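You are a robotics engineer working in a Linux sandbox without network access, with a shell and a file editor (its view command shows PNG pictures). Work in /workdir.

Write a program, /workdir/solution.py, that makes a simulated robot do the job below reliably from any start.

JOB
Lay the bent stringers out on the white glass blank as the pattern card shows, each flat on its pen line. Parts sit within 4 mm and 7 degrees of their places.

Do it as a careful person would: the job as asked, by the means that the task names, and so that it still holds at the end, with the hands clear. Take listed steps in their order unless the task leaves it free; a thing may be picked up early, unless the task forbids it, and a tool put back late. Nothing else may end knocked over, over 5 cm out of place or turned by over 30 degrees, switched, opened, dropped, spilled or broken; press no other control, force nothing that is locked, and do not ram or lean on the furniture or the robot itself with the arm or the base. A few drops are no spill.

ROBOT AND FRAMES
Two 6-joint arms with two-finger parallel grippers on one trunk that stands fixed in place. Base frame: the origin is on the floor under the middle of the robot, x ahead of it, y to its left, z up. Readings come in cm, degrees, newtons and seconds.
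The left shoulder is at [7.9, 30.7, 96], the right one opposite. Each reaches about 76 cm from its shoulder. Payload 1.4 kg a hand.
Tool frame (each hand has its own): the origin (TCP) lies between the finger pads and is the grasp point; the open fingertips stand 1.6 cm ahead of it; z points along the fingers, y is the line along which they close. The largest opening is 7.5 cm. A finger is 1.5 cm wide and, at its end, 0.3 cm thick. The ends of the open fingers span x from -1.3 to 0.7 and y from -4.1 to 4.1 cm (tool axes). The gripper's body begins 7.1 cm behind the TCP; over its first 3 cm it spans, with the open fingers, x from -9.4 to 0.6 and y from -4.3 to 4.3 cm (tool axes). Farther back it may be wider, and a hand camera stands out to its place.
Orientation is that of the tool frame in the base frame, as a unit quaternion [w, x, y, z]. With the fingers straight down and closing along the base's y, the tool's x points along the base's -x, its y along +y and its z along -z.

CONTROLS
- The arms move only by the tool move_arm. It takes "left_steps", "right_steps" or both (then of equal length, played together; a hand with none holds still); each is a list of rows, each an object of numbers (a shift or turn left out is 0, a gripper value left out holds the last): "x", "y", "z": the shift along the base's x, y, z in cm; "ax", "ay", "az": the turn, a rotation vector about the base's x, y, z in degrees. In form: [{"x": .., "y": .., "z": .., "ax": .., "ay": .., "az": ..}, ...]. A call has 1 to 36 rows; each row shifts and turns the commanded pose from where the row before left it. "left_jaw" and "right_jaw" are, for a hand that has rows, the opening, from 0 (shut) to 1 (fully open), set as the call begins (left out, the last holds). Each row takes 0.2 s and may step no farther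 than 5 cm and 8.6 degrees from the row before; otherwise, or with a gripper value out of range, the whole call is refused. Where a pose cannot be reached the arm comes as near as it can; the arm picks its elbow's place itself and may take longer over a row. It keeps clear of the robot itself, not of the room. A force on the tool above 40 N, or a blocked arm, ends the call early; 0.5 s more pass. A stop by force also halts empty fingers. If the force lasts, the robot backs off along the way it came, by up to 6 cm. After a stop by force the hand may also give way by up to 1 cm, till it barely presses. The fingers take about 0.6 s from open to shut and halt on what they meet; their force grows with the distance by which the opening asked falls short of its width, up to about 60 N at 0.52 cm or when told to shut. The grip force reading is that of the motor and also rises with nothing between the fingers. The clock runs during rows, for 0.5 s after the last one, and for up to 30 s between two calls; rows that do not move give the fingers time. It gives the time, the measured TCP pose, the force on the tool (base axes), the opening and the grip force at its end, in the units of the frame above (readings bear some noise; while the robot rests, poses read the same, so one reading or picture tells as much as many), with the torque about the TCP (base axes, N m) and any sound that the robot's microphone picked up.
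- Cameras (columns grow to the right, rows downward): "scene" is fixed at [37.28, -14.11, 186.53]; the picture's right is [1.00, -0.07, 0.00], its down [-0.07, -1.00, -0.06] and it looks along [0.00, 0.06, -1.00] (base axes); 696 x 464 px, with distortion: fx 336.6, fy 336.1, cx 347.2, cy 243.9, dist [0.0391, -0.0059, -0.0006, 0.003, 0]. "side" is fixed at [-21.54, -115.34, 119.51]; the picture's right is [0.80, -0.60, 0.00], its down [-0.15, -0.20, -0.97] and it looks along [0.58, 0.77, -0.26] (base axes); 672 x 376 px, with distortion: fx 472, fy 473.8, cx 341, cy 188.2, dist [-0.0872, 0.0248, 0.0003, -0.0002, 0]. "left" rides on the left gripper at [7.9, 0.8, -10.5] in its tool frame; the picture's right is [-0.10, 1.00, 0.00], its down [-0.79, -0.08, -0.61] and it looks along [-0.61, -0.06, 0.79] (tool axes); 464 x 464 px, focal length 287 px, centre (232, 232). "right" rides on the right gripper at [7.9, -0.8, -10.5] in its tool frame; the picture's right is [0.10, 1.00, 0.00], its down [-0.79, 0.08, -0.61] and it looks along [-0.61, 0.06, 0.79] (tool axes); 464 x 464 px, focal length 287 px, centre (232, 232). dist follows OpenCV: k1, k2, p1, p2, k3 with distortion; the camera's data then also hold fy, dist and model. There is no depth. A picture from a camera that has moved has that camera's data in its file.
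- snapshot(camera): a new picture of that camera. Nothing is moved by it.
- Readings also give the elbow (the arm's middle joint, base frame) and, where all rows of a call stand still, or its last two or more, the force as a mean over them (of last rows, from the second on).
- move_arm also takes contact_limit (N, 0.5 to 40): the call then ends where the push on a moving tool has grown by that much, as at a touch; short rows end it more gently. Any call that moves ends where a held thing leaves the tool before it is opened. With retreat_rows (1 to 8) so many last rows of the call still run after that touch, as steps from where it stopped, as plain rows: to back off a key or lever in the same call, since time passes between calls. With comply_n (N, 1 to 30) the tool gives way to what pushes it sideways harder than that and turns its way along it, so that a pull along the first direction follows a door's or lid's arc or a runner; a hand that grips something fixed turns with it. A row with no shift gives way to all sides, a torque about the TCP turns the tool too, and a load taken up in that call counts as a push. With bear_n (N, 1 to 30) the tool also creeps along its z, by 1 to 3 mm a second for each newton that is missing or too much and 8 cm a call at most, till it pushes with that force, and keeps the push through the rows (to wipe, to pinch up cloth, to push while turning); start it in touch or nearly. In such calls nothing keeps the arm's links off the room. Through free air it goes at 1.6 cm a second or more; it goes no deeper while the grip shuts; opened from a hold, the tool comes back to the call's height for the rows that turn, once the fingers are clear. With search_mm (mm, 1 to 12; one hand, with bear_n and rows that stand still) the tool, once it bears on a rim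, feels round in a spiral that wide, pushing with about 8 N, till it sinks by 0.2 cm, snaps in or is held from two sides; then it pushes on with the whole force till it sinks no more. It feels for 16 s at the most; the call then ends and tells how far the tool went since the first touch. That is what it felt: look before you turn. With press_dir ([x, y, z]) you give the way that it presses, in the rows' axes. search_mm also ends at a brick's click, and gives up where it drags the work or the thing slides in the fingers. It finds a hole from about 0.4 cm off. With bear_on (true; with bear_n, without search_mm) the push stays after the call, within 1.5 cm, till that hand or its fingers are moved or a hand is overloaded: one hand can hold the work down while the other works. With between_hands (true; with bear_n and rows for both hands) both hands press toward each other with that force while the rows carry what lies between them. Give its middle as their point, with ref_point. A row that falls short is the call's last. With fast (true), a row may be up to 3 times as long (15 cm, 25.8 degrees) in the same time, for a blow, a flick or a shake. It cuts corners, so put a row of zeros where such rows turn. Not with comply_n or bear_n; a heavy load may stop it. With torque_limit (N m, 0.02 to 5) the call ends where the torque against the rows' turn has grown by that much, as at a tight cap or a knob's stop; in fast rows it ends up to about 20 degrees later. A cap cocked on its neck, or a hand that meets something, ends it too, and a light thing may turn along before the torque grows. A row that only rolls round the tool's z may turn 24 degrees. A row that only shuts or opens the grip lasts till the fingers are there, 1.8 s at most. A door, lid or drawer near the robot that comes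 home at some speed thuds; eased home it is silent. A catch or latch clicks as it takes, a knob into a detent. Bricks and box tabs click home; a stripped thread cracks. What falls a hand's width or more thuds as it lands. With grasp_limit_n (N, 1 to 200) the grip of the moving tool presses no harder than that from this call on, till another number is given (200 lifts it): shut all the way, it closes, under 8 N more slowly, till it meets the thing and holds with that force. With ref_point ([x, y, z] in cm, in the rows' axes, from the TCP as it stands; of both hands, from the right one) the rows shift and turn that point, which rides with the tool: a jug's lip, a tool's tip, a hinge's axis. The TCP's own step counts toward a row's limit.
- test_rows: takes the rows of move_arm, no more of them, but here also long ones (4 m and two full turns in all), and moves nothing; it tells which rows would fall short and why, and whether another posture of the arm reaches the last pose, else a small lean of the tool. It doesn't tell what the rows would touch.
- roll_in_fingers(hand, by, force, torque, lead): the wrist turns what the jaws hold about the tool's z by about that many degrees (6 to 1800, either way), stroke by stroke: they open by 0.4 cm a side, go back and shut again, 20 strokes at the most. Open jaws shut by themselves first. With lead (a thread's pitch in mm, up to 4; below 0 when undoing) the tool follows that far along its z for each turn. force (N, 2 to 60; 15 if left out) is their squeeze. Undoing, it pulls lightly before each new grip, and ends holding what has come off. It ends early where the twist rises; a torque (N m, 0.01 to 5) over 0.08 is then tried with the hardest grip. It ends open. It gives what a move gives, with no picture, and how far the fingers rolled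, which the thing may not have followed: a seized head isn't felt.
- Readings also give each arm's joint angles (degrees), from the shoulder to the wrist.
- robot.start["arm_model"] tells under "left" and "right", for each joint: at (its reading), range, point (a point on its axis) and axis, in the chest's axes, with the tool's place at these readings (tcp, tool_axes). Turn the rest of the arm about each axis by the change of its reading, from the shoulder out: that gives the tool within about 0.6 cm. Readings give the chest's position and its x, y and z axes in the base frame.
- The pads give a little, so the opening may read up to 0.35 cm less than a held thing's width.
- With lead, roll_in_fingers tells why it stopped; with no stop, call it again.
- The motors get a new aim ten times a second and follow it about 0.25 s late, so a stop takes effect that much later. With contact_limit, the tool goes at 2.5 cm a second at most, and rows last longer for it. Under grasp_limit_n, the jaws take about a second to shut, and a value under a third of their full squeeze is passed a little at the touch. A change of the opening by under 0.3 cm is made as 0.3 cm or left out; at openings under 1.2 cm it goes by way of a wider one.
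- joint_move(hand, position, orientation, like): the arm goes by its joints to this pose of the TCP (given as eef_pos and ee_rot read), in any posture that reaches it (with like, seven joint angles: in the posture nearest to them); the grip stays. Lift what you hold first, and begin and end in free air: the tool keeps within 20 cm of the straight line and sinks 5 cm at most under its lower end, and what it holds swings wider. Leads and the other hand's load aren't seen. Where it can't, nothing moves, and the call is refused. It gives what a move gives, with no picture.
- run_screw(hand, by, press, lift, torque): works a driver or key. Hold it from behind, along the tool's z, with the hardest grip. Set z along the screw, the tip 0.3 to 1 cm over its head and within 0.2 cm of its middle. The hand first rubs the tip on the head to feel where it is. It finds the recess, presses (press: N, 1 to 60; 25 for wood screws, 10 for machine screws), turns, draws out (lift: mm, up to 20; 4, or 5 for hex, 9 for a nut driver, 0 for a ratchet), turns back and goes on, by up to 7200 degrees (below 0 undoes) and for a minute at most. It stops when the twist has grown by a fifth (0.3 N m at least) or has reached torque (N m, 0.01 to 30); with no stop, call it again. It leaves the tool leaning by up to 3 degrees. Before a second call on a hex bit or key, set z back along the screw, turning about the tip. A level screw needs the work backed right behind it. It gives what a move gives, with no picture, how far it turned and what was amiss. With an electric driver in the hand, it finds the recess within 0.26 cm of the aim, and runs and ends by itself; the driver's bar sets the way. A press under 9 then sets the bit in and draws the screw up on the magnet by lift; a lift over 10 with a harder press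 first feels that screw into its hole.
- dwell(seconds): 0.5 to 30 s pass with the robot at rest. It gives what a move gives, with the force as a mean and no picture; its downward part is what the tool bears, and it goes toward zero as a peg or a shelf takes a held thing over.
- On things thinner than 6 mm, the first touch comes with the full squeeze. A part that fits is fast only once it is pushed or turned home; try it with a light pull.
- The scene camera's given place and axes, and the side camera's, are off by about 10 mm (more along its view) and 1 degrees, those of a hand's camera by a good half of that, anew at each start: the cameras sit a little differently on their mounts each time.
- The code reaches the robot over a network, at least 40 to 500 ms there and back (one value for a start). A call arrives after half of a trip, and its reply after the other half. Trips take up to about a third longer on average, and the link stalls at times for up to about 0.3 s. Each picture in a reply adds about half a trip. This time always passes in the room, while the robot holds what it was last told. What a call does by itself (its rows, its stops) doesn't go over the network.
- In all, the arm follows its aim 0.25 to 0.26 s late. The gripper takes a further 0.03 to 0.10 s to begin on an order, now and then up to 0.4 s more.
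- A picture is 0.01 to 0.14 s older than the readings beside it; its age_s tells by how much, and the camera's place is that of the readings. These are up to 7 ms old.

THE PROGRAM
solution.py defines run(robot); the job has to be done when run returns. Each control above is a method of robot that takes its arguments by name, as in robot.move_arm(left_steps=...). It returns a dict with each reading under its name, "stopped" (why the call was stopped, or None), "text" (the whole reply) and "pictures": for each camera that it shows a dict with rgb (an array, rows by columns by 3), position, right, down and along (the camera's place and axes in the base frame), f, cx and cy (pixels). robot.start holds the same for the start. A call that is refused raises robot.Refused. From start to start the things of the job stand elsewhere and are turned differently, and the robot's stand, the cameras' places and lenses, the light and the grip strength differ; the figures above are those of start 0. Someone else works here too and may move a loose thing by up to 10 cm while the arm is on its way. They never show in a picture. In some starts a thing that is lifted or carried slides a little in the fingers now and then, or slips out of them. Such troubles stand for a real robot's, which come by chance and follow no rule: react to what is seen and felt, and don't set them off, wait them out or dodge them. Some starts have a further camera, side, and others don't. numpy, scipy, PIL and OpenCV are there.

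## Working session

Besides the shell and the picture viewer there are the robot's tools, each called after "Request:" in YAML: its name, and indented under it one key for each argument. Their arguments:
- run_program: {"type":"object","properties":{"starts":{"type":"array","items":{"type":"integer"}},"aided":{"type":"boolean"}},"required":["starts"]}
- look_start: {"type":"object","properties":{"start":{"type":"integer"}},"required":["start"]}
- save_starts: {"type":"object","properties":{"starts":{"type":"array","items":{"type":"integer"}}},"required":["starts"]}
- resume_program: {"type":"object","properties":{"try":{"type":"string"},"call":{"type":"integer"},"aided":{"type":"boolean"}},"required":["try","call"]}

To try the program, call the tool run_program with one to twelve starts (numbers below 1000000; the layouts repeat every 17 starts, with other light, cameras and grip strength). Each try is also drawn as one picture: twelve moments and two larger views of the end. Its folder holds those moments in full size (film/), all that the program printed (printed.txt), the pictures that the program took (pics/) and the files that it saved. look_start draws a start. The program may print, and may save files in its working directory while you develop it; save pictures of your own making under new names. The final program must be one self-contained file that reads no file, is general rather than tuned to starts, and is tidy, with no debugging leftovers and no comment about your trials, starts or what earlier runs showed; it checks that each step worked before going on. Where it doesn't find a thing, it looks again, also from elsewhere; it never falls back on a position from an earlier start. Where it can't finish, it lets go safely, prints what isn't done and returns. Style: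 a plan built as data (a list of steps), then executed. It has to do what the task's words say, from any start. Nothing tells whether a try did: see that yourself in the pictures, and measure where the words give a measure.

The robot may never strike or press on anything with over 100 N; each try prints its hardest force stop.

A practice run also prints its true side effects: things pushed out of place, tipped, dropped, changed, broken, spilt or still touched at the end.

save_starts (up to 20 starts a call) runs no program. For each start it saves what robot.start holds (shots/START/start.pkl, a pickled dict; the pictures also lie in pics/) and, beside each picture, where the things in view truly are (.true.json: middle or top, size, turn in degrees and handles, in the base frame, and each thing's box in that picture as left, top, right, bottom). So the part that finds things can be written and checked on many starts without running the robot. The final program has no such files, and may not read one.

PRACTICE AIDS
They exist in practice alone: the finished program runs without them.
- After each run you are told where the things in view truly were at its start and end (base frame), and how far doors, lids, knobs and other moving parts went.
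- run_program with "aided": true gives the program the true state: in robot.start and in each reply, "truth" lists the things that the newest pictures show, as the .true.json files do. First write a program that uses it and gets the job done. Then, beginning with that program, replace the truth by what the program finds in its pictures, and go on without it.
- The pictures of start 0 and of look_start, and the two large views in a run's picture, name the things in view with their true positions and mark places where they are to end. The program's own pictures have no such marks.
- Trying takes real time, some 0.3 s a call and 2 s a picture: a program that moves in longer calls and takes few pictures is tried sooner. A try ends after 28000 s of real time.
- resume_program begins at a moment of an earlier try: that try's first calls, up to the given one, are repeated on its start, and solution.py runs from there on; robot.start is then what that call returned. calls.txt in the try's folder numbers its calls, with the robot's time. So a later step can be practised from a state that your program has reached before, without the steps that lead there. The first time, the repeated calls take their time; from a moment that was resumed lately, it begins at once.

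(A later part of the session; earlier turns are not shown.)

```bash
cd /workdir/dev; cat p2_view.py p3_world.py
```

```text
# ---------------------------------------------------------------- pictures


class View:
    """A picture with its camera; T is the camera's pose in the world."""

    def __init__(self, picture):
        self.rgb = np.ascontiguousarray(picture["rgb"])
        axes = np.array([picture["right"], picture["down"], picture["along"]], float).T
        u, _, v = np.linalg.svd(axes)
        self.T = pose(u @ v, picture["position"])
        self.f = np.array([picture["f"], picture.get("fy", picture["f"])])
        self.centre = np.array([picture["cx"], picture["cy"]]) - 0.5
        self.dist = picture.get("dist")
        grey = self.rgb.astype(np.float32).mean(2)
        self.log = np.log(cv2.GaussianBlur(grey, (0, 0), 0.6) + 8)
        self.hidden = np.zeros(grey.shape, np.uint8)

    def project(self, P, T=None):
        T = self.T if T is None else T
        Q = (np.asarray(P) - T[:3, 3]) @ T[:3, :3]
        xy = Q[..., :2] / np.maximum(Q[..., 2:], 0.5)
        if self.dist is not None:
            k1, k2, p1, p2, k3 = self.dist
            x, y = np.clip(xy[..., 0], -1.6, 1.6), np.clip(xy[..., 1], -1.6, 1.6)
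            r = x * x + y * y
            g = 1 + r * (k1 + r * (k2 + r * k3))
            xy = np.stack([x * g + 2 * p1 * x * y + p2 * (r + 2 * x * x),
                           y * g + p1 * (r + 2 * y * y) + 2 * p2 * x * y], -1)
        return xy * self.f + self.centre

    def draw(self, mask, line, width):
        """Marks where a polyline shows."""
        if ((line - self.T[:3, 3]) @ self.T[:3, 2]).min() > 3:
            cv2.polylines(mask, [np.round(self.project(line)).astype(np.int32)], False, 1, max(width, 2))


def sample(image, uv, outside=np.nan, nearest=False):
    """The image's values at pixel places of any shape (..., 2)."""
    places = uv.reshape(-1, 2).astype(np.float32)
    count = len(places)
    places = np.vstack([places, np.zeros((-count % 1024 + 1024, 2), np.float32)]).reshape(-1, 1024, 2)
    values = cv2.remap(image, places, None, cv2.INTER_NEAREST if nearest else cv2.INTER_LINEAR,
                       borderMode=cv2.BORDER_CONSTANT, borderValue=(float(outside),) * 4)
    return values.reshape((-1,) + image.shape[2:])[:count].reshape(uv.shape[:-1] + image.shape[2:])


def find_squares(views, middle=IN_FRONT, reach=72.0, count=8):
    """Bright squares of the blank's size on a dark ground: (score, x, y, turn), best first."""
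    scale, half = 3, 11.1
    g = np.arange(-reach, reach, 1 / scale)
    grid = np.stack(np.meshgrid(g, g, indexing="ij"), -1)
    h, n = round(half * scale), round(2 * half * scale) - 4
    found = []
    for turn in np.radians(np.arange(-45, 45, 2.5)):
        P = grid @ rz(turn)[:2, :2].T + middle
        P = np.dstack([P, np.full(P.shape[:2], TABLE + 0.9)])
        steps = np.zeros((4,) + P.shape[:2], np.float32)
        for view in views:
            uv = view.project(P)
            top = sample(view.log, uv)
            top[sample(view.hidden, uv, 1, True) > 0] = np.nan
            for k, (axis, s) in enumerate(((0, 1), (0, -1), (1, 1), (1, -1))):
                step = np.roll(top, 2 * s, axis) - np.roll(top, -2 * s, axis)
                steps[k] = np.fmax(steps[k], np.clip((step - 0.2) / 0.5, 0, 1))
        score = sum(np.roll(cv2.blur(steps[k], (n, 1) if axis == 0 else (1, n)), -s * h, axis)
                    for k, (axis, s) in enumerate(((0, 1), (0, -1), (1, 1), (1, -1)))) / 4
        score = cv2.blur(score, (3, 3))
        peaks = np.argwhere((score >= cv2.dilate(score, np.ones((21, 21), np.uint8))) & (score > 0.3))
        found += [(float(score[i, j]), P[i, j, 0], P[i, j, 1], turn) for i, j in peaks]
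    best = []
    for square in sorted(found, reverse=True):
        if len(best) < count and all(math.dist(square[1:3], b[1:3]) > 17 for b in best):
            best.append(square)
    return best


def find_layout(views):
    """The left slab, the blank and the right slab as (x, y, turn), or None."""
    best = None
    for trio in itertools.combinations(sorted(find_squares(views), key=lambda s: -s[2]), 3):
        if all(19 < a[2] - b[2] < 46 and abs(a[1] - b[1]) < 20 for a, b in zip(trio, trio[1:])):
            score = sum(s[0] for s in trio)
            if best is None or score > best[0]:
                best = score, [s[1:] for s in trio]
    return best[1] if best and best[0] > 1.6 else None


class Across:
    """Cuts through a picture, square to given 3D lines, in steps of half a pixel."""

    def __init__(self, view, P, ways, reach, T=None, spread=2):
        self.view = view
        self.uv = view.project(P, T)
        along = units(view.project(P + 0.05 * ways, T) - self.uv)
        self.normal = np.c_[-along[:, 1], along[:, 0]]
        self.offsets = np.arange(-2 * reach, 2 * reach + 1) / 2
        self.line = self.uv[:, None] + self.normal[:, None] * self.offsets[:, None]
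        self.places = self.line[:, :, None] + along[:, None, None] * np.arange(-spread, spread + 1)[:, None]

    def sums(self, image, blind):
        """Running sums of the image and of its blind pixels along each cut."""
        values = sample(image, self.places, 0).mean(2)
        unseen = sample(blind, self.line, 1, True) > 0
        return [np.cumsum(np.pad(v, ((0, 0), (1, 0))), 1, dtype=np.float32) for v in (values, unseen)]

    def window(self, sums, first, last):
        """The mean from first to last (in steps, for each cut) round every place; nan where blind."""
        k = np.arange(len(self.offsets))
        low, high = k + np.reshape(first, (-1, 1)), k + np.reshape(last, (-1, 1)) + 1
        outside = (low < 0) | (high > len(k))
        rows = np.arange(len(self.uv))[:, None]
        total, unseen = (s[rows, np.clip(high, 0, len(k))] - s[rows, np.clip(low, 0, len(k))] for s in sums)
        return np.where(outside | (unseen > 0), np.nan, total / (high - low))

    def band(self, sums, width):
        """How far a band of that width (pixels) stands out above both its sides, and above their mean."""
        h = np.clip(np.round(width - 0.5), 1, 24).astype(int)
        middle = self.window(sums, -h, h)
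        left, right = self.window(sums, -h - 5, -h - 3), self.window(sums, h + 3, h + 5)
        return middle - np.maximum(left, right), middle - (left + right) / 2

    def peaks(self, response, allowed, reach):
        """For each cut the offset and height of the best peak within reach; height 0 where there is none."""
        r = np.nan_to_num(response, nan=np.inf)
        peak = np.zeros(r.shape, bool)
        peak[:, 1:-1] = (r[:, 1:-1] >= r[:, :-2]) & (r[:, 1:-1] > r[:, 2:]) & np.isfinite(r[:, 1:-1])
        near = np.abs(self.offsets) / np.reshape(reach, (-1, 1))
        merit = np.where(peak & allowed & (near <= 1), response * (1 - 0.4 * near), 0)
        rows, j = np.arange(len(r)), np.clip(merit.argmax(1), 1, r.shape[1] - 2)
        a, b, c = (np.where(merit[rows, j] > 0, response[rows, j + d], 0) for d in (-1, 0, 1))
        return self.offsets[j] + 0.25 * (a - c) / np.minimum(a - 2 * b + c, -1e-9), b


def pixel_jacobian(view, T, P, normal):
    """How far points move along their picture normals for a small turn and shift about the world's origin."""
    Q = (P - T[:3, 3]) @ T[:3, :3]
    n = normal * view.f / Q[:, 2:]
    g = np.c_[n, -(n * Q[:, :2]).sum(1) / Q[:, 2]] @ T[:3, :3].T
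    return np.c_[np.cross(P, g), g]


# ------------------------------------ where the cameras and large things are

JAW, TIP = 7.5, 1.58
FINGER = np.array([(TIP, -0.55, 0.55, 0.27), (-0.7, -2.1, 0.8, 0.5), (-3.0, -3.8, 1.0, 1.1), (-6.6, -6.4, 1.4, 2.0)])
PLANAR = [2, 3, 4]


def finger_outline(side, opening):
    """Convex pieces of one finger in the tool frame."""
    rings = [[(x, side * (opening / 2 + y), z) for x in (back, front) for y in (0, thick)]
             for z, back, front, thick in FINGER]
    return [np.array(a + b) for a, b in zip(rings, rings[1:])]


def fill_hull(mask, uv):
    hull = cv2.convexHull(np.round(np.clip(uv, -2000, 2000) * 8).astype(np.int32))
    cv2.fillConvexPoly(mask, hull, 1, shift=3)


class Thing:
    """A large thing with straight edges that the cameras find their bearings by."""

    def __init__(self, T, free, spread, outline, contrast):
        self.base, self.free, self.spread, self.rim = T, free, np.array(spread, float), outline
        self.outline, self.contrast = along_lines([outline], 0.8, 0.6)[:2], contrast
        self.pen, self.ribs, self.index, self.facing = None, [], None, np.array([0, 0, 1.0])

    def marks(self, eye):
        """What shows from an eye in the thing's frame: (points, ways, band's span or None, contrast, weight)."""
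        side_shows = ((eye - self.outline[0]) * np.cross(self.outline[1], self.facing)).sum(1) > 0
        marks = [(*self.outline, None, self.contrast, 0.5 if self.ribs else 0.3 - 0.15 * side_shows)]
        if self.pen is not None:
            marks.append((*self.pen, np.zeros(3), 0.03, 1.0))
        if self.ribs:
            P, ways, _ = along_lines([rectangle(hx, hy, RIB_HEIGHT / 2, (x, y)) for x, y, hx, hy in self.ribs], 0.9, 0.25)
            facing = ((eye - P) * np.cross(ways, (0, 0, 1))).sum(1) > 1.0
            marks.append((P[facing], ways[facing], np.array([0, 0, RIB_HEIGHT]), 0.12, 0.7))
        return marks


class World:
    """A Kalman filter over both arms' joint errors, their cameras' mounts and the large things' poses."""

    ARM_SPREAD = np.r_[np.radians([0.55, 0.6, 0.8, 3, 1.6, 2.5]), 0, 0.0006, 0.0005, 0.007, 0.006, 0,
                       [0.01] * 3, 0.45, 0.45, 0.7, [0.12] * 3] + 1e-6
    SAG = np.array([0, 0.0013, 0.0002, 0.0065, 0.0045, 0])
    PLAY = np.radians([0.08, 0.08, 0.1, 0.15, 0.2, 0.2])

    def __init__(self, mounts):
        self.nominal = mounts
        self.things = {}
        self.arm = {"left": np.arange(21), "right": 21 + np.arange(21)}
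        self.tips = {}
        self.spread = np.r_[self.ARM_SPREAD, self.ARM_SPREAD]
        self.x, self.P = np.zeros(42), np.diag(self.spread ** 2)

    def put(self, name, thing):
        """Adds a thing, or forgets all that was known of its pose."""
        if name in self.things:
            thing.index = self.things[name].index
        else:
            thing.index = len(self.x) + np.arange(len(thing.free))
            self.x, self.P, self.spread = (np.pad(a, (0, len(thing.free))) for a in (self.x, self.P, self.spread))
        self.x[thing.index], self.P[thing.index], self.P[:, thing.index] = 0, 0, 0
        self.P[thing.index, thing.index], self.spread[thing.index] = thing.spread ** 2, thing.spread
        self.things[name] = thing

    def pose(self, name, x=None):
        thing, change = self.things[name], np.zeros(6)
        change[thing.free] = (self.x if x is None else x)[thing.index]
        return thing.base @ twist(change)

    def middle(self):
        return (self.pose("left")[:2, 3] + self.pose("right")[:2, 3]) / 2

    def card(self):
        """The card's pose; until it has been seen, the nearest that it could have."""
        if "card" in self.things:
            return self.pose("card")
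        return planar(*(self.middle() + (14, 0) if self.things else (48, -8)), 0, TABLE)

    def mount(self, hand, x=None):
        return self.nominal[hand] @ twist((self.x if x is None else x)[self.arm[hand][12:18]])

    def errors(self, hand, a, x=None):
        """By how much the joints truly differ from their readings a, and the shift that the arm's zeroing adds."""
        e = (self.x if x is None else x)[self.arm[hand]]
        shift = fk(hand, ZEROED[hand])[:3, 3] - fk(hand, ZEROED[hand] + e[:6])[:3, 3] + e[18:]
        return e[:6] + (self.SAG + e[6:12]) * added_load(hand, a), shift

    def tool(self, hand, a, x=None):
        """The true pose of the tool at the joint readings a."""
        turns, shift = self.errors(hand, a, x)
        return shifted(fk(hand, a + turns), shift)

    def reading_for(self, hand, T):
        """The pose that the arm reads when its tool is truly at T."""
        turns, shift = self.errors(hand, ik(hand, T)[0])
        a = ik(hand, shifted(T, -shift))[0]
        return fk(hand, a - self.errors(hand, a - turns)[0])

    def camera_model(self, view, x):
        """The camera's pose by the joints, its change with the state, and the spread that play adds."""
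        points, axes, _ = links(view.hand, view.joints)
        T = self.tool(view.hand, view.joints, x) @ self.mount(view.hand, x)
        joints = np.vstack([axes.T, np.cross(points, axes).T])
        points, axes, tool = links(view.hand, ZEROED[view.hand])
        zeroing = np.vstack([np.zeros((3, 6)), np.cross(axes, tool[:3, 3] - points).T])
        A = np.zeros((6, len(x)))
        A[:, self.arm[view.hand]] = np.hstack([joints - zeroing, joints * added_load(view.hand, view.joints),
                                               adjoint(T), np.eye(6)[:, 3:]])
        play = np.hstack([joints * self.PLAY * view.slack, adjoint(T) * np.r_[[0.0005] * 3, [0.03] * 3]])
        back = np.linalg.inv(adjoint(T))
        return T, A, back @ play @ play.T @ back.T

    def hide_fingers(self, view, margin):
        mask = np.zeros(view.log.shape, np.uint8)
        mount = self.mount(view.hand)
        for side in (1, -1):
            for piece in finger_outline(side, view.opening):
                fill_hull(mask, view.project(piece, mount))
        body = [(x, y, z) for x in (-9, 1.4) for y in (-1, 1) for z in (-5.7, -9.0)]
        fill_hull(mask, view.project(np.array(body) * (1, 2.6 + view.opening / 2, 1), mount))
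        view.hidden = cv2.dilate(mask, cv2.getStructuringElement(cv2.MORPH_ELLIPSE, (2 * margin + 1,) * 2))

    def covered(self, name, P, eye, outline=False):
        """Whether the blank or a slab hides points of another thing, or is the white ground of its white outline."""
        hidden = np.zeros(len(P), bool)
        for other in {"blank", *SIDE} - {name}:
            T = inv(self.pose(other))
            Q, E = apply(T, P), apply(T, eye)
            through = abs(Q + (E - Q) * (-Q[:, 2:] / (E[2] - Q[:, 2:])))[:, :2].max(1)
            hidden |= (Q[:, 2] < -0.2) & (np.minimum(through, abs(Q[:, :2]).max(1)) < 11.7)
            hidden |= outline & (Q[:, 2] > 0.6) & (through < 11.7)
        return hidden

    def edges(self, view, name, T, thing_pose, reach_of):
        """Looks for a thing's marks near where they should show; also counts its outline's and other marks that should."""
        found, due = [], np.zeros(2, int)
        for local, ways, span, contrast, weight in self.things[name].marks(apply(inv(thing_pose), T[:3, 3])):
            P, ways = apply(thing_pose, local), ways @ thing_pose[:3, :3].T
            far = np.linalg.norm(P - T[:3, 3], axis=1)
            show = (sample(view.blind, view.project(P, T), 1, True) == 0) & ((P - T[:3, 3]) @ T[:3, 2] > 3) & (far < 55)
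            show &= ~self.covered(name, P, T[:3, 3], span is None)
            if not show.any():
                continue
            local, P, ways, weight = local[show], P[show], ways[show], (weight * show)[show]
            normal = Across(view, P, ways, 0, T).normal
            reach = reach_of(pixel_jacobian(view, T, P, normal))
            if span is None:
                depth = np.clip(reach / 2, 3, 20).astype(int)
                cut = Across(view, P, ways, int(reach.max() + depth.max() / 2) + 2, T)
                sums = cut.sums(view.log, view.blind)
                response = cut.window(sums, -3, -1) - cut.window(sums, 1, 3)
                allowed = (response > contrast) & (cut.window(sums, -depth, -1) - cut.window(sums, 1, depth) > contrast)
                weight = weight * np.minimum(1, 5 / depth)
            else:
                width = abs(((view.project(P + span / 2, T) - view.project(P - span / 2, T)) * normal).sum(1))
                cut = Across(view, P, ways, int(min(reach.max(), 12) + width.max() / 2) + 5, T)
                least, response = cut.band(cut.sums(-view.log, view.blind), width)
                allowed = (least > contrast) & (reach < 12)[:, None]
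                weight = weight * np.minimum(1, 3 / (width + 0.1))
            offset, height = cut.peaks(response, allowed, reach)
            ok = height > 0
            sort = np.full(len(P), int(span is not None))
            due[sort[0]] += len(P)
            found.append(np.c_[local, cut.uv + cut.normal * offset[:, None], cut.normal, weight, reach, sort][ok])
        return (np.vstack(found) if found else np.zeros((0, 10))), due

    def equations(self, view, x, own, seen, narrowing, scale=0.6):
        """The normal equations of one view over the state and the view's own small error."""
        n = len(x)
        T, A, play = self.camera_model(view, x)
        T = T @ twist(own)
        H, g, fit = np.zeros((n + 6, n + 6)), np.zeros(n + 6), {}
        H[n:, n:] = np.linalg.inv(play)
        g[n:] = H[n:, n:] @ own
        for name, (E, due) in seen.items():
            P = apply(self.pose(name, x), E[:, :3])
            r = ((view.project(P, T) - E[:, 3:5]) * E[:, 5:7]).sum(1)
            w = E[:, 7] ** 2 / (1 + (r / np.maximum(E[:, 8] / narrowing, scale)) ** 2) ** 2
            J, G = pixel_jacobian(view, T, P, E[:, 5:7]), self.relative(name, x, T, A)
            H += G.T @ (J.T @ (J * w[:, None])) @ G
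            g += G.T @ (J.T @ (w * r))
            fit[name] = np.bincount(E[abs(r) < 1.2, 9].astype(int), minlength=2), due
        return H, g, fit

    def relative(self, name, x, T, A):
        """How a thing moves against the camera when the state and the view's own error change."""
        G = -np.hstack([A, adjoint(T)])
        G[:, self.things[name].index] += adjoint(self.pose(name, x))[:, self.things[name].free]
        return G

    def settle(self, view, x, own, seen, narrowings):
        """Solves for the state and the view's own error from the edges seen."""
        n = len(x)
        prior = np.pad(np.linalg.inv(self.P), (0, 6))
        for narrowing in narrowings:
            H, g, fit = self.equations(view, x, own, seen, narrowing)
            step = np.linalg.solve(H + prior, -g - prior[:, :n] @ (x - self.x))
            x, own = x + step[:n], own + step[n:]
        return x, own, np.linalg.inv(H + prior), fit

    def follow(self, view):
        """Seeks the edges ever more narrowly, as the view's pose gets surer."""
        x, own, spread, _ = self.settle(view, self.x, np.zeros(6), {}, (1,))
        for _ in range(8):
            T, A, _ = self.camera_model(view, x)
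            T, seen = T @ twist(own), {}
            for name in self.things:
                G = self.relative(name, x, T, A)
                C = G @ spread @ G.T
                seen[name] = self.edges(view, name, T, self.pose(name, x),
                                        lambda J: np.clip(2.5 * np.sqrt(((J @ C) * J).sum(1)), 2.5, 60))
            x, own, settled, fit = self.settle(view, x, own, seen, (2, 4, 6))
            if all(len(E) == 0 or np.percentile(E[:, 8], 75) < 3 for E, _ in seen.values()):
                break
            spread = 0.2 * spread + settled
        return np.sum(list(fit.values()), (0, 2)), view.slack, x, own, seen

    def locate(self, view, learn=True, slacks=(1.0, 3.0, 7.0), rods=()):
        """Sets the view's true pose from the edges that no rod hides; gives each thing's (edges that fit, edges due)."""
        self.hide_fingers(view, 3 if view.hand in self.tips else 22)
        view.T, view.blind = self.camera_model(view, self.x)[0], view.hidden.copy()
        for line in rods:
            view.draw(view.blind, line, round(0.7 * view.f[0] / np.linalg.norm(line.mean(0) - view.T[:3, 3])))
        best = None
        for view.slack in slacks:
            found = self.follow(view)
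            if best is None or found[0][0] > 1.1 * best[0][0] + 6:
                best = found
            if best[0][0] >= 0.8 * best[0][1] - 6:
                break
        _, view.slack, x, own, view.seen = best
        x, view.own, settled, fit = self.settle(view, x, own, view.seen, (6,))
        view.T = self.camera_model(view, x)[0] @ twist(view.own)
        view.state = x, settled[:len(x), :len(x)]
        if learn:
            self.learn(view)
        return fit

    def learn(self, view):
        """Adopts the state that the view which was located last speaks for."""
        self.x, self.P = view.state

    def loosen(self, name, doubt):
        """Allows for a thing's having shifted by about so many cm."""
        index = self.things[name].index
        self.P[index, index] += (doubt * np.array([0.02, 0.02, 0.1, 1, 1, 0.2])) ** 2

    def adjust(self, views, scales=(0.6, 0.6, 0.6)):
        """Solves for the whole state anew from the views' edges and the fingertips, heeding misfits up to the scales."""
        n = len(self.x)
        for scale in scales:
            H = np.diag(self.spread ** -2.0)
            g = H @ self.x
            for hand, (view, uv) in self.tips.items():
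                T, P = self.mount(hand), np.repeat(apex_points(view.opening), 2, 0)
                normals = np.tile(np.eye(2), (2, 1))
                J = np.zeros((4, n))
                J[:, self.arm[hand][12:18]] = -pixel_jacobian(view, T, P, normals) @ adjoint(T) / 0.15
                H += J.T @ J
                g += J.T @ (view.project(P[::2], T) - uv).ravel() / 0.15
            parts = []
            for view in views:
                Hv, gv, _ = self.equations(view, self.x, view.own, view.seen, 6, scale)
                K = np.linalg.solve(Hv[n:, n:], np.c_[Hv[n:, :n], gv[n:]])
                H += Hv[:n, :n] - Hv[:n, n:] @ K[:, :n]
                g += gv[:n] - Hv[:n, n:] @ K[:, n]
                parts.append(K)
            step = np.linalg.solve(H, -g)
            self.x, self.P = self.x + step, np.linalg.inv(H)
            for view, K in zip(views, parts):
                view.own = view.own - K[:, n] - K[:, :n] @ step
        for view in views:
            view.T = self.camera_model(view, self.x)[0] @ twist(view.own)

    def measure_tips(self, views):
        """Finds both fingertips in one hand's views with open jaws, against the brightest ground there is."""
        tips = []
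        for u, v in views[0].project(apex_points(views[0].opening), self.mount(views[0].hand)).astype(int):
            crops = [view.rgb[v - 30:v + 30, u - 30:u + 30].astype(np.float32).mean(2) for view in views]
            tip = finger_apex(np.percentile(crops, 85, axis=0))
            if tip is None:
                return False
            tips.append(tip + (u - 30, v - 30))
        if not 110 < np.linalg.norm(tips[0] - tips[1]) < 205:
            return False
        self.tips[views[0].hand] = views[0], np.array(tips)
        return True

    def search(self, name, views, guesses):
        """Of several poses for a thing, the one whose outline shows best, and how well (0 to 1)."""
        local, ways = self.things[name].outline
        local, out = local[::2], np.cross(ways[::2], self.things[name].facing)
        guesses = np.array(guesses)
        P, out = apply(guesses, local), out @ guesses[:, :3, :3].transpose(0, 2, 1)
        total, count = np.zeros(P.shape[:2]), np.zeros(P.shape[:2])
        for view in views:
            inner, outer = view.project(P - 0.6 * out), view.project(P + 0.6 * out)
            step = sample(view.log, inner) - sample(view.log, outer)
            step[(sample(view.hidden, inner, 1, True) > 0) | (sample(view.hidden, outer, 1, True) > 0)] = np.nan
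            step[self.covered(name, P.reshape(-1, 3), view.T[:3, 3]).reshape(step.shape)] = np.nan
            total += np.nan_to_num(np.clip(step / self.things[name].contrast / 2, -0.3, 1))
            count += np.isfinite(step)
        scores = (total / (count + 0.5)).mean(1)
        return guesses[scores.argmax()], scores.max()


def apex_points(opening):
    """The front corners of the fingertips, as the camera sees them."""
    return np.array([[0.55, s * (opening / 2 + 0.19), 1.55] for s in (1, -1)])


def finger_apex(grey):
    """The top of the dark finger that stands up into a small picture."""
    ground, dark = np.median(grey[:12]), np.percentile(grey, 3)
    if ground < 1.6 * dark + 15:
        return None
    solid = cv2.morphologyEx((grey < (ground + dark) / 2).astype(np.uint8), cv2.MORPH_OPEN, np.ones((4, 4), np.uint8))
    count, labels = cv2.connectedComponents(solid)
    if count < 2 or not labels[-1].any():
        return None
    rows, columns = np.nonzero(labels == np.bincount(labels[-1][labels[-1] > 0]).argmax())
    v, u = rows.min(), round(columns[rows == rows.min()].mean())
    if v < 6 or v > len(grey) - 8 or not 8 < u < grey.shape[1] - 9:
        return None
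    patch = grey[v - 5:v + 5, u - 7:u + 8]
    ground = np.median(patch[:2])
    cover = np.clip((ground - patch) / (ground - dark) * 1.2 - 0.1, 0, 1)
    widths = np.maximum.accumulate(cover.sum(1))
    top = np.interp(2.0, widths + 1e-6 * np.arange(10), np.arange(10))
    weights = cover * np.clip(1.5 - abs(np.arange(10) - top - 1.0), 0, 1)[:, None]
    return np.array([u - 7 + weights.sum(0) @ np.arange(15) / weights.sum(), v - 5 + top])


def blank_at(T, spread=1.0, pen=True):
    thing = Thing(T, list(range(6)), [0.012, 0.012, 0.04 * spread, 2 * spread, 2 * spread, 0.15],
                  rectangle(BLANK_HALF, BLANK_HALF), 0.3)
    thing.pen = along_lines([line for _, line in PATTERN], 0.5, 0.35)[:2] if pen else None
    return thing


def slab_at(T, ribs=(), spread=1.0):
    thing = Thing(T, PLANAR, [0.04 * spread, 2 * spread, 2 * spread], rectangle(*SLAB_HALF), 0.3)
    thing.ribs = list(ribs)
    return thing


def mat_at(T):
    return Thing(T, PLANAR, [0.02, 0.4, 0.4], rectangle(MAT_HALF, MAT_HALF), 0.1)


def card_at(T):
    """The card's frame lies in the middle of its foot, with x away from the robot."""
    rim = np.array([[0, CARD_HALF, 9], [0, CARD_HALF, 0.1], [0, -CARD_HALF, 0.1], [0, -CARD_HALF, 9]])
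    thing = Thing(T, PLANAR, [0.02, 0.5, 0.5], rim @ ry(CARD_LEAN).T, 0.3)
    thing.facing = -ry(CARD_LEAN)[:, 0]
    return thing


def hand_view(picture, hand, opening, mount):
    view = View(picture)
    view.hand, view.opening, view.slack = hand, opening, 1.0
    view.joints = ik(hand, view.T @ inv(mount))[0]
    return view


def read_pose(reply, hand):
    q = reply[hand + "_ee_rot"]
    return pose(Rotation.from_quat([*q[1:], q[0]]).as_matrix(), reply[hand + "_eef_pos"])


def planar(x, y, turn, z):
    return pose(rz(turn), (x, y, z))


def best_marks(world, name, views, options):
    """Of several things that may lie there, the one whose marks the views bear out best."""
    def merit(thing):
        world.things[name] = thing
        counts = [world.edges(view, name, view.T, thing.base, lambda J: np.full(len(J), 2.5)) for view in views]
        return sum(len(E) - 0.3 * due.sum() for E, due in counts)

    before = world.things[name]
    best = max(options, key=merit)
    world.things[name] = before
    return best


def heading(T):
    return math.atan2(T[1, 0], T[0, 0])


def refine_search(world, name, views, reach, turns=(-5, -2.5, 0, 2.5, 5)):
    """Searches for a thing round its present pose, first coarsely and then finely: (pose, score)."""
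    T = world.pose(name)
    for step in (1.0, 0.25):
        guesses = [pose(rz(math.radians(t)) @ T[:3, :3], T[:3, 3] + (dx, dy, 0)) for t in turns
                   for dx in np.arange(-reach[0], reach[0] + 0.01, step)
                   for dy in np.arange(-reach[1], reach[1] + 0.01, step)]
        T, score = world.search(name, views, guesses)
        reach, turns = (1, 1), (-1.5, -0.7, 0, 0.7, 1.5)
    return T, score


def build_world(world, views):
    """Turns the rough outlines into the full model: pen lines, ribs, mat and card, and both arms' errors."""
    for hand in SIDE:
        world.measure_tips([view for view in views if view.hand == hand and view.opening > 7])
    world.adjust([])
    for doubt in (1.0, 0.5, 0.15):
        world.P = np.diag((doubt * world.spread) ** 2)
        for view in views:
            world.locate(view, learn=False, slacks=(1.0,))
            view.own = np.zeros(6)
        world.adjust(views, (60 * doubt, 30 * doubt, 15 * doubt, 4, 2, 1))
        if doubt > 0.2:
            for name, thing in world.things.items():
                T = refine_search(world, name, views, (6, 6))[0]
                thing.base = planar(*T[:2, 3], heading(T), thing.base[2, 3])
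                world.put(name, thing)
    options = {"blank": [blank_at(world.pose("blank") @ pose(rz(q * np.pi / 2)), 0.15) for q in range(2)]}
    for name in SIDE:
        options[name] = [slab_at(world.pose(name) @ pose(rz(q * np.pi / 2)), ribs, 0.15)
                         for ribs in RIBS for q in range(4)]
    for name, things in options.items():
        near = sorted(views, key=lambda view: -len(view.seen[name][0]))[:4]
        thing = best_marks(world, name, near, things)
        if name == "blank":
            thing.base = planar(*thing.base[:2, 3], heading(thing.base), TABLE + 0.85)
        world.put(name, thing)
    middle = world.middle()
    for name, make, centre, reach, z in (("mat", mat_at, middle, (8, 8), TABLE + MAT_THICK),
                                         ("card", card_at, middle + (17, 0), (7, 16), TABLE)):
        world.put(name, make(planar(*centre, 0, z)))
        T, score = refine_search(world, name, views, reach)
        if score > 0.12:
            world.put(name, make(T))
        else:
            del world.things[name]
    for learn in (True, False):
        for view in views:
            world.locate(view, learn)
        world.adjust(views)
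```

```bash
cd /workdir/dev; cat p4_parts.py p5_arm.py
```

```text
# ------------------------------------------------------------ the stringers

CHANNEL = {"black": 0, "red": 1, "orange": 1, "green": 2, "blue": 3}
COLOURS = [(0.4, 0.9, 0.26), (2.27, 0.5, 0.18), (-1.92, 0.5, 0.22)]    # hue, its range, usual strength
UNSEEN = np.float32(200)
SHAPES = {kind: line - line.mean(0) for kind, line in PATTERN}


class Relief:
    """A map of the heights of the table, mat, blank, slabs and ribs; the card's ground counts as very high."""

    CELL, CORNER, SIZE = 0.1, np.array([0.0, -90.0]), (1000, 1700)

    def __init__(self, world):
        self.map = np.full(self.SIZE, TABLE, np.float32)
        for name in ("mat", "left", "right", "blank"):
            self.fixed = self.map.copy()
            if name in world.things:
                T = world.pose(name)
                self.fill(T, world.things[name].rim)
                for x, y, hx, hy in world.things[name].ribs:
                    self.fill(T, rectangle(hx, hy, RIB_HEIGHT, (x, y)))
        self.table = world.pose("mat") if "mat" in world.things else planar(*world.middle() - (4, 0), 0, TABLE)
        self.card = world.card()
        self.fill(self.card, rectangle(25, CARD_HALF + 0.4, 30.0, (24.6, 0)))

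    def cells(self, P):
        return (P[..., 1::-1] - self.CORNER[::-1]) / self.CELL

    def fill(self, T, rim):
        P, mask = apply(T, rim), np.zeros(self.SIZE, np.uint8)
        fill_hull(mask, self.cells(P))
        i, j = np.nonzero(mask)
        xy = np.c_[i, j] * self.CELL + self.CORNER
        self.map[i, j] = np.maximum(self.map[i, j], P[0, 2] - (xy - P[0, :2]) @ T[:2, 2] / T[2, 2])

    def height(self, P, heights=None):
        return sample(self.map if heights is None else heights, self.cells(np.asarray(P)), TABLE, True)


def plane_to_picture(view, corner, cell, z):
    """The homography from the cells (column along y, row along x) of a level grid to a hand camera's pixels."""
    K = np.array([[view.f[0], 0, view.centre[0]], [0, view.f[1], view.centre[1]], [0, 0, 1]])
    return K @ view.T[:3, :3].T @ np.c_[(0, cell, 0), (cell, 0, 0), np.r_[corner, z] - view.T[:3, 3]]


def disc(radius):
    return cv2.getStructuringElement(cv2.MORPH_ELLIPSE, (2 * radius + 1,) * 2)


def blur(image, sigma):
    return cv2.GaussianBlur(image, (0, 0), sigma)


def mark_rods(view, relief):
    """Gives a located view, for each colour and pixel, its evidence of a rod, how much that counts, and above what height."""
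    size = view.log.shape[::-1]
    ground = np.full(view.log.shape, TABLE, np.float32)
    walls = np.zeros(view.log.shape, np.uint8)
    for z in TABLE + np.arange(0.05, 3.0, 0.1):
        top = cv2.warpPerspective(relief.map, plane_to_picture(view, relief.CORNER, relief.CELL, z), size,
                                  flags=cv2.INTER_NEAREST, borderValue=TABLE)
        ground[top > z], walls[top > z] = z, top[top > z] > z + 0.13
    u, v = np.meshgrid(*((np.arange(n) - c) / f for n, c, f in zip(size, view.centre, view.f)))
    rays = np.dstack([u, v, np.ones_like(u)]) @ view.T[:3, :3].T
    depth = (view.T[2, 3] - TABLE) / np.maximum(-rays[..., 2], 0.01)
    x, y, _ = apply(inv(relief.table), view.T[:3, 3] + rays * depth[..., None]).transpose(2, 0, 1)
    ground[(ground > TABLE + 2.9) | (view.hidden > 0) | (depth > 46) | (x > TABLE_BACK) | (abs(y) > TABLE_HALF)] = UNSEEN
    low = ground < TABLE + 0.3
    steps = cv2.morphologyEx(ground, cv2.MORPH_GRADIENT, disc(3)) > 0.12
    walls[x < 0.3 - TABLE_FRONT] = 1
    view.ground = [np.where((cv2.dilate(walls, disc(2)) > 0) | (steps & low), UNSEEN, ground)] + [ground] * 3

    rgb = view.rgb.astype(np.float32)
    logs = np.log(blur(rgb, 0.7) + 0.06 * np.percentile(rgb, 99) + 4)
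    chroma = logs - np.roll(logs, -1, 2)
    chroma -= (cv2.medianBlur(np.clip(chroma * 100 + 128, 0, 255).astype(np.uint8), 21) - 127.5) / 100
    strength, hue = np.hypot(chroma[..., 0], chroma[..., 1]), np.arctan2(chroma[..., 1], chroma[..., 0])
    colours = [strength / usual * np.clip(1 + (span - abs(wrap(hue - h))) / 0.4, 0, 1) for h, span, usual in COLOURS]
    grey = rgb.mean(2) + 3
    dark = (1 - grey / cv2.morphologyEx(blur(grey, 0.7), cv2.MORPH_CLOSE, disc(7))) / 0.6
    usual = cv2.medianBlur(np.clip(grey, 0, 255).astype(np.uint8), 15) + 0.5
    odd = abs(blur(grey, 0.4) - usual) / usual / 0.22
    width = np.clip(2 * ROD * view.f[0] / (depth - 1), 1, 6)
    view.rods = [ridges(e.astype(np.float32), width) for e in [np.where(low, odd, dark)] + colours]
    view.rods[0] *= np.clip(2 - blur(strength, 1.0) / 0.09, 0, 1)
    near = np.clip(1.7 - depth / 40, 0, 1)
    votes = [cv2.dilate(vote(e), disc(1)) for e in view.rods]
    view.yes = [(100 * near * v).astype(np.uint8) for v in votes]
    view.say = [(100 * near * (1 - 0.55 * low * (1 - votes[0]))).astype(np.uint8)] + [(100 * near).astype(np.uint8)] * 3


def ridges(image, width, sigma=1.5):
    """How much each pixel looks like the middle of a bright line that wide; 1 for a line of height 1."""
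    smooth = blur(image, sigma)
    xx, yy, xy, x, y = (cv2.Sobel(smooth, -1, i, j, scale=s) for i, j, s in
                        ((2, 0, 0.25), (0, 2, 0.25), (1, 1, 0.25), (1, 0, 0.125), (0, 1, 0.125)))
    root = np.hypot((xx - yy) / 2, xy)
    across, along = root - (xx + yy) / 2, -root - (xx + yy) / 2
    spread = sigma ** 2 + 0.9 + width ** 2 / 12
    height = (across - 0.5 * abs(along)) * spread ** 1.5 * 2.5 / width
    off_middle = np.hypot(x, y) / np.maximum(across, 1e-6)
    return (np.maximum(height, 0) * np.clip(1.6 - off_middle / 1.2, 0, 1)).astype(np.float32)


def vote(evidence):
    return np.clip((evidence - 0.25) / 0.3, 0, 1)


class Sweep:
    """For each colour, how well the views agree on a rod at each point above a rectangle of the table."""

    CELL, LEVELS, DOUBT = 0.17, 24, 0.25

    def __init__(self, views, low, high):
        self.origin = np.r_[low, TABLE + 0.1]
        rows, columns = ((np.asarray(high) - low) / self.CELL + 1).astype(int)
        self.agreed = np.zeros((4, rows, columns, self.LEVELS), np.float32)
        for level in range(self.LEVELS):
            z = self.origin[2] + level * self.CELL
            sums = np.zeros((6, rows, columns), np.uint16)
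            for view in views:
                H = plane_to_picture(view, low, self.CELL, z)
                front = np.add.outer(H[2, 1] * np.arange(rows) + H[2, 2], H[2, 0] * np.arange(columns)) > 0
                seen = [ground < z for ground in view.ground[:2]]
                for total, image, k in zip(sums, view.yes + view.say[:2], (0, 1, 1, 1, 0, 1)):
                    total += front * cv2.warpPerspective(image * seen[k], H, (columns, rows),
                                                         flags=cv2.WARP_INVERSE_MAP | cv2.INTER_LINEAR)
            self.agreed[..., level] = (sums[:4] / 100 + self.DOUBT) / (sums[[4, 5, 5, 5]] / 100 + 1)

    def cloud(self, channel):
        """The points at which the views agree best."""
        agreed = self.agreed[channel]
        found = agreed.max(2) > 0.56
        return np.c_[np.argwhere(found), agreed[found].argmax(1)] * self.CELL + self.origin

    def guesses(self, kind, count=40):
        """Parts laid through random triples of the cloud's points, two on one leg and one on the next; the best ones."""
        cloud, shape, random = self.cloud(CHANNEL[kind]), SHAPES[kind], np.random.default_rng(0)
        if len(cloud) < 12:
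            return []
        anchors = random.permutation(cloud)[:2500]
        near = cKDTree(anchors).query(anchors, 260, distance_upper_bound=5.5)[1]
        agreed = np.pad(self.agreed[CHANNEL[kind]], 1, constant_values=self.DOUBT)
        samples = along_lines([shape], 0.3, 0.2)[0]
        scores, poses = np.zeros(len(anchors)), np.tile(np.eye(4), (len(anchors), 1, 1))
        bends = list(itertools.product(range(1, len(shape) - 1), (1, -1)))
        for k, order in bends * (120 // len(bends)):
            x, leg = unit(shape[k + order] - shape[k]), unit(shape[k - order] - shape[k])
            y = unit(leg - (leg @ x) * x)
            b, c = anchors[near[np.arange(len(near)), random.integers((near < len(near)).sum(1), size=(2, len(near)))]] - anchors
            u = units(b)
            v = c - (c * u).sum(1, keepdims=True) * u
            along = (c * u).sum(1) - np.linalg.norm(v, axis=1) * (leg @ x) / (leg @ y)
            u, along = u * np.sign(-along)[:, None], -abs(along)
            T = poses_of(np.stack([u, units(v), np.cross(u, units(v))], 2), anchors + u * along[:, None])
            some = np.flatnonzero((np.linalg.norm(b, axis=1) > 1) & (np.linalg.norm(v, axis=1) > 0.8) & (abs(T[:, 2, 2]) > 0.6))
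            T = T[some] @ inv(pose(np.c_[x, y, np.cross(x, y)], shape[k]))
            cells = np.round((T[:, :3, :3] @ samples.T + T[:, :3, 3:] - self.origin[:, None]) / self.CELL).astype(int) + 1
            score = agreed[tuple(np.clip(cells[:, i], 0, agreed.shape[i] - 1) for i in range(3))].mean(1)
            better = score > scores[some]
            scores[some[better]], poses[some[better]] = score[better], T[better]
        left, parts = np.argsort(-scores)[:(scores > 0.42).sum()], []
        P = apply(poses, samples[::2])
        while len(left) and len(parts) < count:
            parts.append(Part(kind, poses[left[0]]))
            left = left[line_distance(P[left], parts[-1].line()).max(1) > 0.9]
        return parts


def line_distance(P, line):
    """The distance of points from a polyline."""
    a, d = line[:-1], np.diff(line, axis=0)
    D = np.asarray(P)[..., None, :] - a
    t = np.clip((D * d).sum(-1) / ((d * d).sum(-1) + 1e-9), 0, 1)
    return np.linalg.norm(D - t[..., None] * d, axis=-1).min(-1)


def rigid_fit(P, Q):
    """The pose that best carries the points P to Q."""
    u, _, v = np.linalg.svd((Q - Q.mean(0)).T @ (P - P.mean(0)))
    R = u @ np.diag([1, 1, np.linalg.det(u @ v)]) @ v
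    return pose(R, Q.mean(0) - R @ P.mean(0))


def overhang(P, middle):
    """How far, seen from above, a point lies outside the hull of others; below zero inside."""
    return -cv2.pointPolygonTest(cv2.convexHull(P[:, :2].astype(np.float32)), tuple(middle[:2]), True)


class Part:
    """A stringer and where it lies."""

    def __init__(self, kind, T):
        self.kind, self.T, self.shape = kind, T, SHAPES[kind]
        self.samples, self.ways, self.legs = along_lines([self.shape], 0.25, 0.35)
        self.merit, self.stale, self.fresh, self.target = 1.0, False, False, None

    def line(self):
        return apply(self.T, self.shape)

    def points(self):
        return along_lines([self.line()], 0.2, 0)[0]

    def distance(self, other):
        """How near two parts come to each other, seen from above."""
        return line_distance(self.points()[:, :2], other.line()[:, :2]).min()

    def height_over(self, other):
        """How much higher than another part this one is where they cross, or None."""
        P, Q = self.points(), other.points()
        far, k = cKDTree(Q[:, :2]).query(P[:, :2])
        return (P[:, 2] - Q[k, 2])[far < 0.3].max() if far.min() < 0.3 else None

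    def rests_on(self, relief):
        """Whether the part could lie so: on top of things or under the blank, neither sunk nor afloat."""
        P = self.points()
        gaps = P[:, 2] - ROD - relief.height(P)
        return P[:, 2].min() > TABLE - 0.9 and gaps.min() < 0.9 and np.percentile(P[:, 2] - relief.height(P, relief.fixed), 20) > -0.3

    def balanced(self, relief, others):
        """Whether the part's middle is borne by what it touches."""
        P = self.points()
        touching = P[:, 2] - relief.height(P) < ROD + 0.45
        for other in others:
            touching |= line_distance(P, other.line()) < 0.55
        return touching.any() and overhang(P[touching], P.mean(0)) < 0.8

    def seen_in(self, view, P):
        uv = view.project(P)
        return (sample(view.ground[CHANNEL[self.kind]], uv, UNSEEN, True) < P[:, 2] + 0.12) \
            & ((P - view.T[:3, 3]) @ view.T[:3, 2] > 3)

    def fit(self, views, reaches=(0.35, 0.2, 0.12), spread=(0.1, 0.1, 0.1, 0.3, 0.3, 0.3), frame=None):
        """Moves the part onto its lines in the views; the spread tells how far it may turn and shift in the frame."""
        frame = pose(None, self.T[:3, 3]) if frame is None else frame
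        x, first = np.zeros(6), inv(frame) @ self.T
        for reach in reaches:
            H = np.diag(np.array(spread, float) ** -2)
            g = H @ x
            P, ways = apply(self.T, self.samples), self.ways @ self.T[:3, :3].T
            for view in views:
                show = self.seen_in(view, P)
                if show.sum() < 3:
                    continue
                scale = view.f[0] / np.linalg.norm(P[show] - view.T[:3, 3], axis=1)
                pixels = np.maximum(reach * scale, 1.5)
                cut = Across(view, P[show], ways[show], int(pixels.max()) + 2, spread=1)
                response = sample(view.rods[CHANNEL[self.kind]], cut.places, 0).mean(2)
                offset, height = cut.peaks(response, response > 0.3, pixels)
                J = pixel_jacobian(view, view.T, P[show], cut.normal) @ adjoint(frame)
                w = vote(height) / (1 + (2 * offset / pixels) ** 2) / (0.4 + 0.002 * scale ** 2 * show.sum() ** 0.5)
                H += J.T @ (J * w[:, None])
                g -= J.T @ (w * offset)
            x -= np.linalg.solve(H, g)
            self.T = frame @ twist(x) @ first
        return self

    def track(self, view, spread, frame):
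        """Finds the part in one view, within some spreads of its pose; gives the share of it that shows there."""
        steps = np.random.default_rng(0).normal(size=(6000, 6)) * np.linspace(0, 1.6, 6000)[:, None]
        T = frame @ poses_of(Rotation.from_rotvec((steps * spread)[:, :3]).as_matrix(), (steps * spread)[:, 3:]) \
            @ inv(frame) @ self.T
        uv = view.project(apply(T, self.samples[::2]))
        evidence = blur(cv2.dilate(vote(view.rods[CHANNEL[self.kind]]), disc(1)), 1.0)
        evidence[view.hidden > 0] = 0.5
        self.T = T[np.argmax(sample(evidence, uv, 0.5).mean(1) - 0.006 * (steps ** 2).sum(1))]
        self.fit([view], (0.25, 0.15, 0.1), spread, frame)
        total, count = self.votes([view])
        shares = (np.bincount(self.legs, total) + 0.5) / (np.bincount(self.legs, count) + 1.0)
        return min(total.sum() / (count.sum() + 1.0), shares.min() + 0.3)

    def votes(self, views, taken=None):
        """For each sample point the views' votes for a rod, and all their votes."""
        P, k = apply(self.T, self.samples), CHANNEL[self.kind]
        sums = np.zeros((2, len(P)))
        for i, view in enumerate(views):
            show = self.seen_in(view, P)
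            if show.any():
                uv = view.project(P)
                if taken is not None:
                    show &= sample(taken[i], uv, 1, True) == 0
                sums += [show * sample(image, uv, 0) / 100 for image in (view.yes[k], view.say[k])]
        return sums

    def support(self, views, taken=None):
        """The length (cm) on each leg that the views bear out, and the whole length that they speak against."""
        total, count = self.votes(views, taken)
        agreed, weight = total / (count + 1e-6), np.minimum(count / min(len(views), 1.6), 1)
        return (0.25 * np.bincount(self.legs, weight * np.clip(agreed / 0.4 - 0.75, 0, 1)),
                0.25 * (weight * np.clip(1.5 - agreed / 0.4, 0, 1)).sum())


def find_parts(views, relief, low, high, known=()):
    """The stringers, besides the known ones, that the views show within a rectangle of the table."""
    sweep = Sweep(views, low, high)
    taken = [np.zeros(view.log.shape, np.uint8) for view in views]
    options = [guess.fit(views) for kind in SHAPES for guess in sweep.guesses(kind)]
    options = [part for part in options if part.rests_on(relief)]

    def merit(part):
        legs, against = part.support(views, taken)
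        part.bent = np.sort(legs)[-2] > 0.7 and against < 0.3 * legs.sum()
        part.merit = (legs.sum() - 1.5 * against) / (0.25 * len(part.samples))
        return legs.sum() - 1.5 * against + 2 * part.bent - 2.5

    def take(part):
        for view, mask in zip(views, taken):
            view.draw(mask, part.line(), 4)

    for part in known:
        take(part)
    chosen = []
    while options:
        merits = [merit(part) for part in options]
        best = options[int(np.argmax(merits))]
        if max(merits) > 0:
            chosen.append(best)
            take(best)
        options = [part for part, m in zip(options, merits) if m > 0 and part is not best]
    return [part for part in chosen if part.bent
            and (part.merit > 0.8 or part.balanced(relief, [other for other in [*chosen, *known] if other is not part]))]


# -------------------------------------------------------------------- arms

CAMERA_PLACE = np.array([7.9, 0.0, -10.45])
BEAM = np.array([[-20.0, -42.0, 78.0], [16.2, 42.0, 85.0]])


def box_distance(P, low, high):
    return np.linalg.norm(np.maximum(np.maximum(low - P, P - high), 0), axis=-1)


def room(hand, tools, opening, card, load=np.zeros((0, 3))):
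    """For each tool pose, the least distance of the wrist, the hand and its load from the card, the beam and the table."""
    w = opening / 2
    balls = np.array([[-1.8, w + 1.5, -5.2, 3.0], [-1.8, -w - 1.5, -5.2, 3.0], [-1.8, 2.3, -8.3, 3.0], [-1.8, -2.3, -8.3, 3.0],
                      [-7.0, 2.3, -8.3, 3.0], [-7.0, -2.3, -8.3, 3.0], [8.4, 0.8 * SIDE[hand], -11.3, 2.3],
                      [3.0, 0.0, -12.5, 1.5], [-CRANK, 0.0, -12.5, 3.2], [-CRANK, 0.0, -17.0, 3.5],
                      [-0.8, w + 0.3, -1.8, 1.7], [-0.8, -w - 0.3, -1.8, 1.7], *flat(load)])
    a = ik(hand, tools)[0]
    forearm = Rotation.from_euler("ZY", np.c_[a[:, 0], a[:, 1:4].sum(1)]).as_matrix()
    wrist = apply(tools, [(-CRANK, 0, -HAND)]) + np.stack([7.0 * forearm[..., 0], WRIST * forearm[..., 2]], 1)
    centres, radii = np.concatenate([wrist, apply(tools, balls[:, :3])], 1), np.r_[3.9, 4.0, balls[:, 3]]
    on_card = apply(inv(card @ pose(ry(CARD_LEAN))), centres)
    gaps = np.min([box_distance(on_card, (0, -CARD_HALF, -5), (30, CARD_HALF, CARD_HEIGHT)),
                   box_distance(centres, *BEAM), card[0, 3] + 14.0 - centres[..., 0]], 0)
    return np.minimum((gaps - radii).min(1), (centres[:, :12, 2] - radii[:12]).min(1) - TABLE - 1.0)


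def fingertips(opening):
    return np.array([(x, y * (opening / 2 + 0.27), TIP) for x in (-0.55, 0.55) for y in (-1, 1)])


def row(a, b):
    """The move_arm row that leads from pose a to pose b."""
    values = np.r_[b[:3, 3] - a[:3, 3], np.degrees(rotvec(b[:3, :3] @ a[:3, :3].T))]
    return dict(zip(("x", "y", "z", "ax", "ay", "az"), map(float, values)))


def rows_between(a, b, step, turn):
    far, angle = gap(a, b)
    return int(max(far / step, angle / turn)) + 1


def joint_path(hand, a, b):
    """Joint angles on the way from a to b, without a, a row apart."""
    probe = [fk(hand, a + (b - a) * t) for t in np.linspace(0, 1, 9)]
    rows = np.max([np.divide(gap(p, q), (3.3, 7.5)) for p, q in zip(probe, probe[1:])])
    return [a + (b - a) * t for t in np.linspace(0, 1, int(rows * 8) + 2)[1:]]


class Trouble(Exception):
    """A step did not work."""


def play(paths, opening=None, **options):
    """Commands each arm's poses together, a row each."""
    robot = next(iter(paths)).robot
    if opening is not None:
        options.update({arm.hand + "_jaw": opening / JAW for arm in paths})
    for first in range(0, max(map(len, paths.values())), 36):
        ways = {arm: [arm.command] + path[first:first + 36] for arm, path in paths.items()}
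        reply = robot.move_arm(**{arm.hand + "_steps": [row(a, b) for a, b in zip(way, way[1:])]
                                  for arm, way in ways.items()}, **options)
        for arm, way in ways.items():
            arm.read(reply)
            arm.command = arm.reading if reply["stopped"] else way[-1]
        if reply["stopped"]:
            raise Trouble(f"the arm stopped: {reply['stopped']}")


def slide(goals, step, still=1, **options):
    """Takes each arm straight to its commanded pose."""
    count = max(rows_between(arm.command, goal, step, 5.0) for arm, goal in goals.items())
    play({arm: [between(arm.command, goal, min(k / count, 1)) for k in range(1, count + still + 1)]
          for arm, goal in goals.items()}, **options)


class Arm:
    """One arm. It is aimed with true tool poses, which the world's model turns into what the joints must read."""

    CLEAR = TABLE + 4.4

    def __init__(self, robot, world, hand):
        self.robot, self.world, self.hand = robot, world, hand
        self.read(robot.start)
        self.command = self.reading
        self.error, self.load = np.eye(4), np.zeros((0, 3))
        self.rest = pose(rz(0.8 * SIDE[hand]) @ DOWN, (21.0, 46.0 * SIDE[hand], 96.0))

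    def read(self, reply):
        self.reading = read_pose(reply, self.hand)
        self.joints = ik(self.hand, self.reading)[0]
        self.opening = reply[self.hand + "_width"]
        self.force = np.array(reply[self.hand + "_contact_force"])

    def tool(self):
        return self.error @ self.world.tool(self.hand, self.joints)

    def aim(self, T):
        return self.world.reading_for(self.hand, inv(self.error) @ T)

    def jaws(self, opening, squeeze=200.0):
        play({self: [self.command] * 2}, opening, grasp_limit_n=squeeze)

    def slide(self, T, step=1.5, **options):
        """Goes straight to a true pose."""
        slide({self: self.aim(T)}, step, **options)

    def nudge(self, T, step=1.0, **options):
        """Changes the command by what the tool lacks of a true pose, so that the joints' friction is made up for."""
        goal = self.aim(T)
        turn = goal[:3, :3] @ self.reading[:3, :3].T
        slide({self: pose(turn @ self.command[:3, :3], self.command[:3, 3] + goal[:3, 3] - self.reading[:3, 3])}, step, **options)

    def settle(self, T, tolerance, tries=4):
        """Nudges the tool until it is at a true pose."""
        for _ in range(tries):
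            far, angle = gap(self.tool(), T)
            if far < tolerance and angle < 12 * tolerance:
                break
            self.nudge(T)

    def cleared(self, T, opening=JAW):
        """The pose, raised if need be so that the fingers and their load pass over all that lies on the table."""
        return raised(T, max(0, self.CLEAR - apply(T, np.vstack([fingertips(opening), self.load]))[:, 2].min()))

    def room(self, tools, opening=JAW):
        return room(self.hand, np.array(tools), opening, self.world.card(), self.load)

    def route(self, goal, opening):
        """Poses on a way that keeps the hand clear of the room, by way of a high pose if need be."""
        a, b = ik(self.hand, self.command)[0], ik(self.hand, goal)[0]
        wanted = min(2.5, self.room([self.command, goal], opening).min() - 0.3)
        drawn_in = np.radians([-5, 5, -5, 0])
        ways = [[a, b]] + [[a, np.r_[(a[0] + b[0]) / 2, np.radians(high), 0, (a[5] + b[5]) / 2], b]
                           for high in ((25, 5, -35), (10, 0, -25), (0, 0, -10), (-10, 5, -2))]
        best = None
        for way in ways + [[a, np.r_[a[0], drawn_in, a[5]], np.r_[b[0], drawn_in, b[5]], b]]:
            path = [self.cleared(fk(self.hand, q), opening) for p, r in zip(way, way[1:]) for q in joint_path(self.hand, p, r)]
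            lack = wanted - self.room(path, opening).min()
            if best is None or lack < best[0]:
                best = lack, path
            if lack <= 0:
                break
        path = [self.command] + best[1] + [goal]
        return [between(p, q, (k + 1) / n) for p, q in zip(path, path[1:])
                for n in [rows_between(p, q, 4.6, 8.4)] for k in range(n)]

    def travel(self, T, opening=None, onward=None):
        """Goes through free air to a true pose, and from there straight onward to another."""
        if gap(self.cleared(self.tool(), self.opening), self.tool())[0] > 0.6:
            self.slide(self.cleared(self.tool(), self.opening), still=0)
        self.error = np.eye(4)
        path = self.route(self.aim(T), opening or self.opening)
        goal = path[-1] if onward is None else self.aim(onward)
        play({self: path + [between(path[-1], goal, t) for t in ((1, 1) if onward is None else (0, 0.4, 0.8, 1, 1))]}, opening)
        if gap(self.reading, goal)[0] > 3:
            self.command = self.reading
            raise Trouble(f"the {self.hand} arm fell short")

    def look_pose(self, target, distance, azimuth):
        """A free pose that shows the target, as near as may be to the given distance and direction."""
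        R = rz(azimuth) @ LOOK_TURNS
        T = poses_of(R, target - (R @ (CAMERA_PLACE + distance * LOOK_SCALES * unit([-0.42, 0, 0.91]))[..., None])[..., 0])
        return next(iter(T[(ik(self.hand, T)[1] > 0.12) & (T[:, 2, 3] > 81) & (self.room(T) > 2.5)]), None)

    def picture(self):
        picture = self.robot.snapshot(camera=self.hand)["pictures"][self.hand]
        return hand_view(picture, self.hand, self.opening, self.world.nominal[self.hand])


LOOK_CHOICES = sorted(itertools.product(np.radians(np.arange(-180, 180, 15)), np.radians([0, 10, -10, 20, -20, -30]),
                                        np.radians([0, 12, -12, 24, -24]), (1, 0.85, 1.15)),
                      key=lambda c: abs(c[0]) + 2 * abs(c[1]) + 2.5 * abs(c[2]) + 2 * abs(c[3] - 1))
LOOK_TURNS = np.array([rz(yaw) @ ry(pitch) @ rx(roll) @ DOWN for yaw, pitch, roll, _ in LOOK_CHOICES])
LOOK_SCALES = np.array(LOOK_CHOICES)[:, 3:]
```

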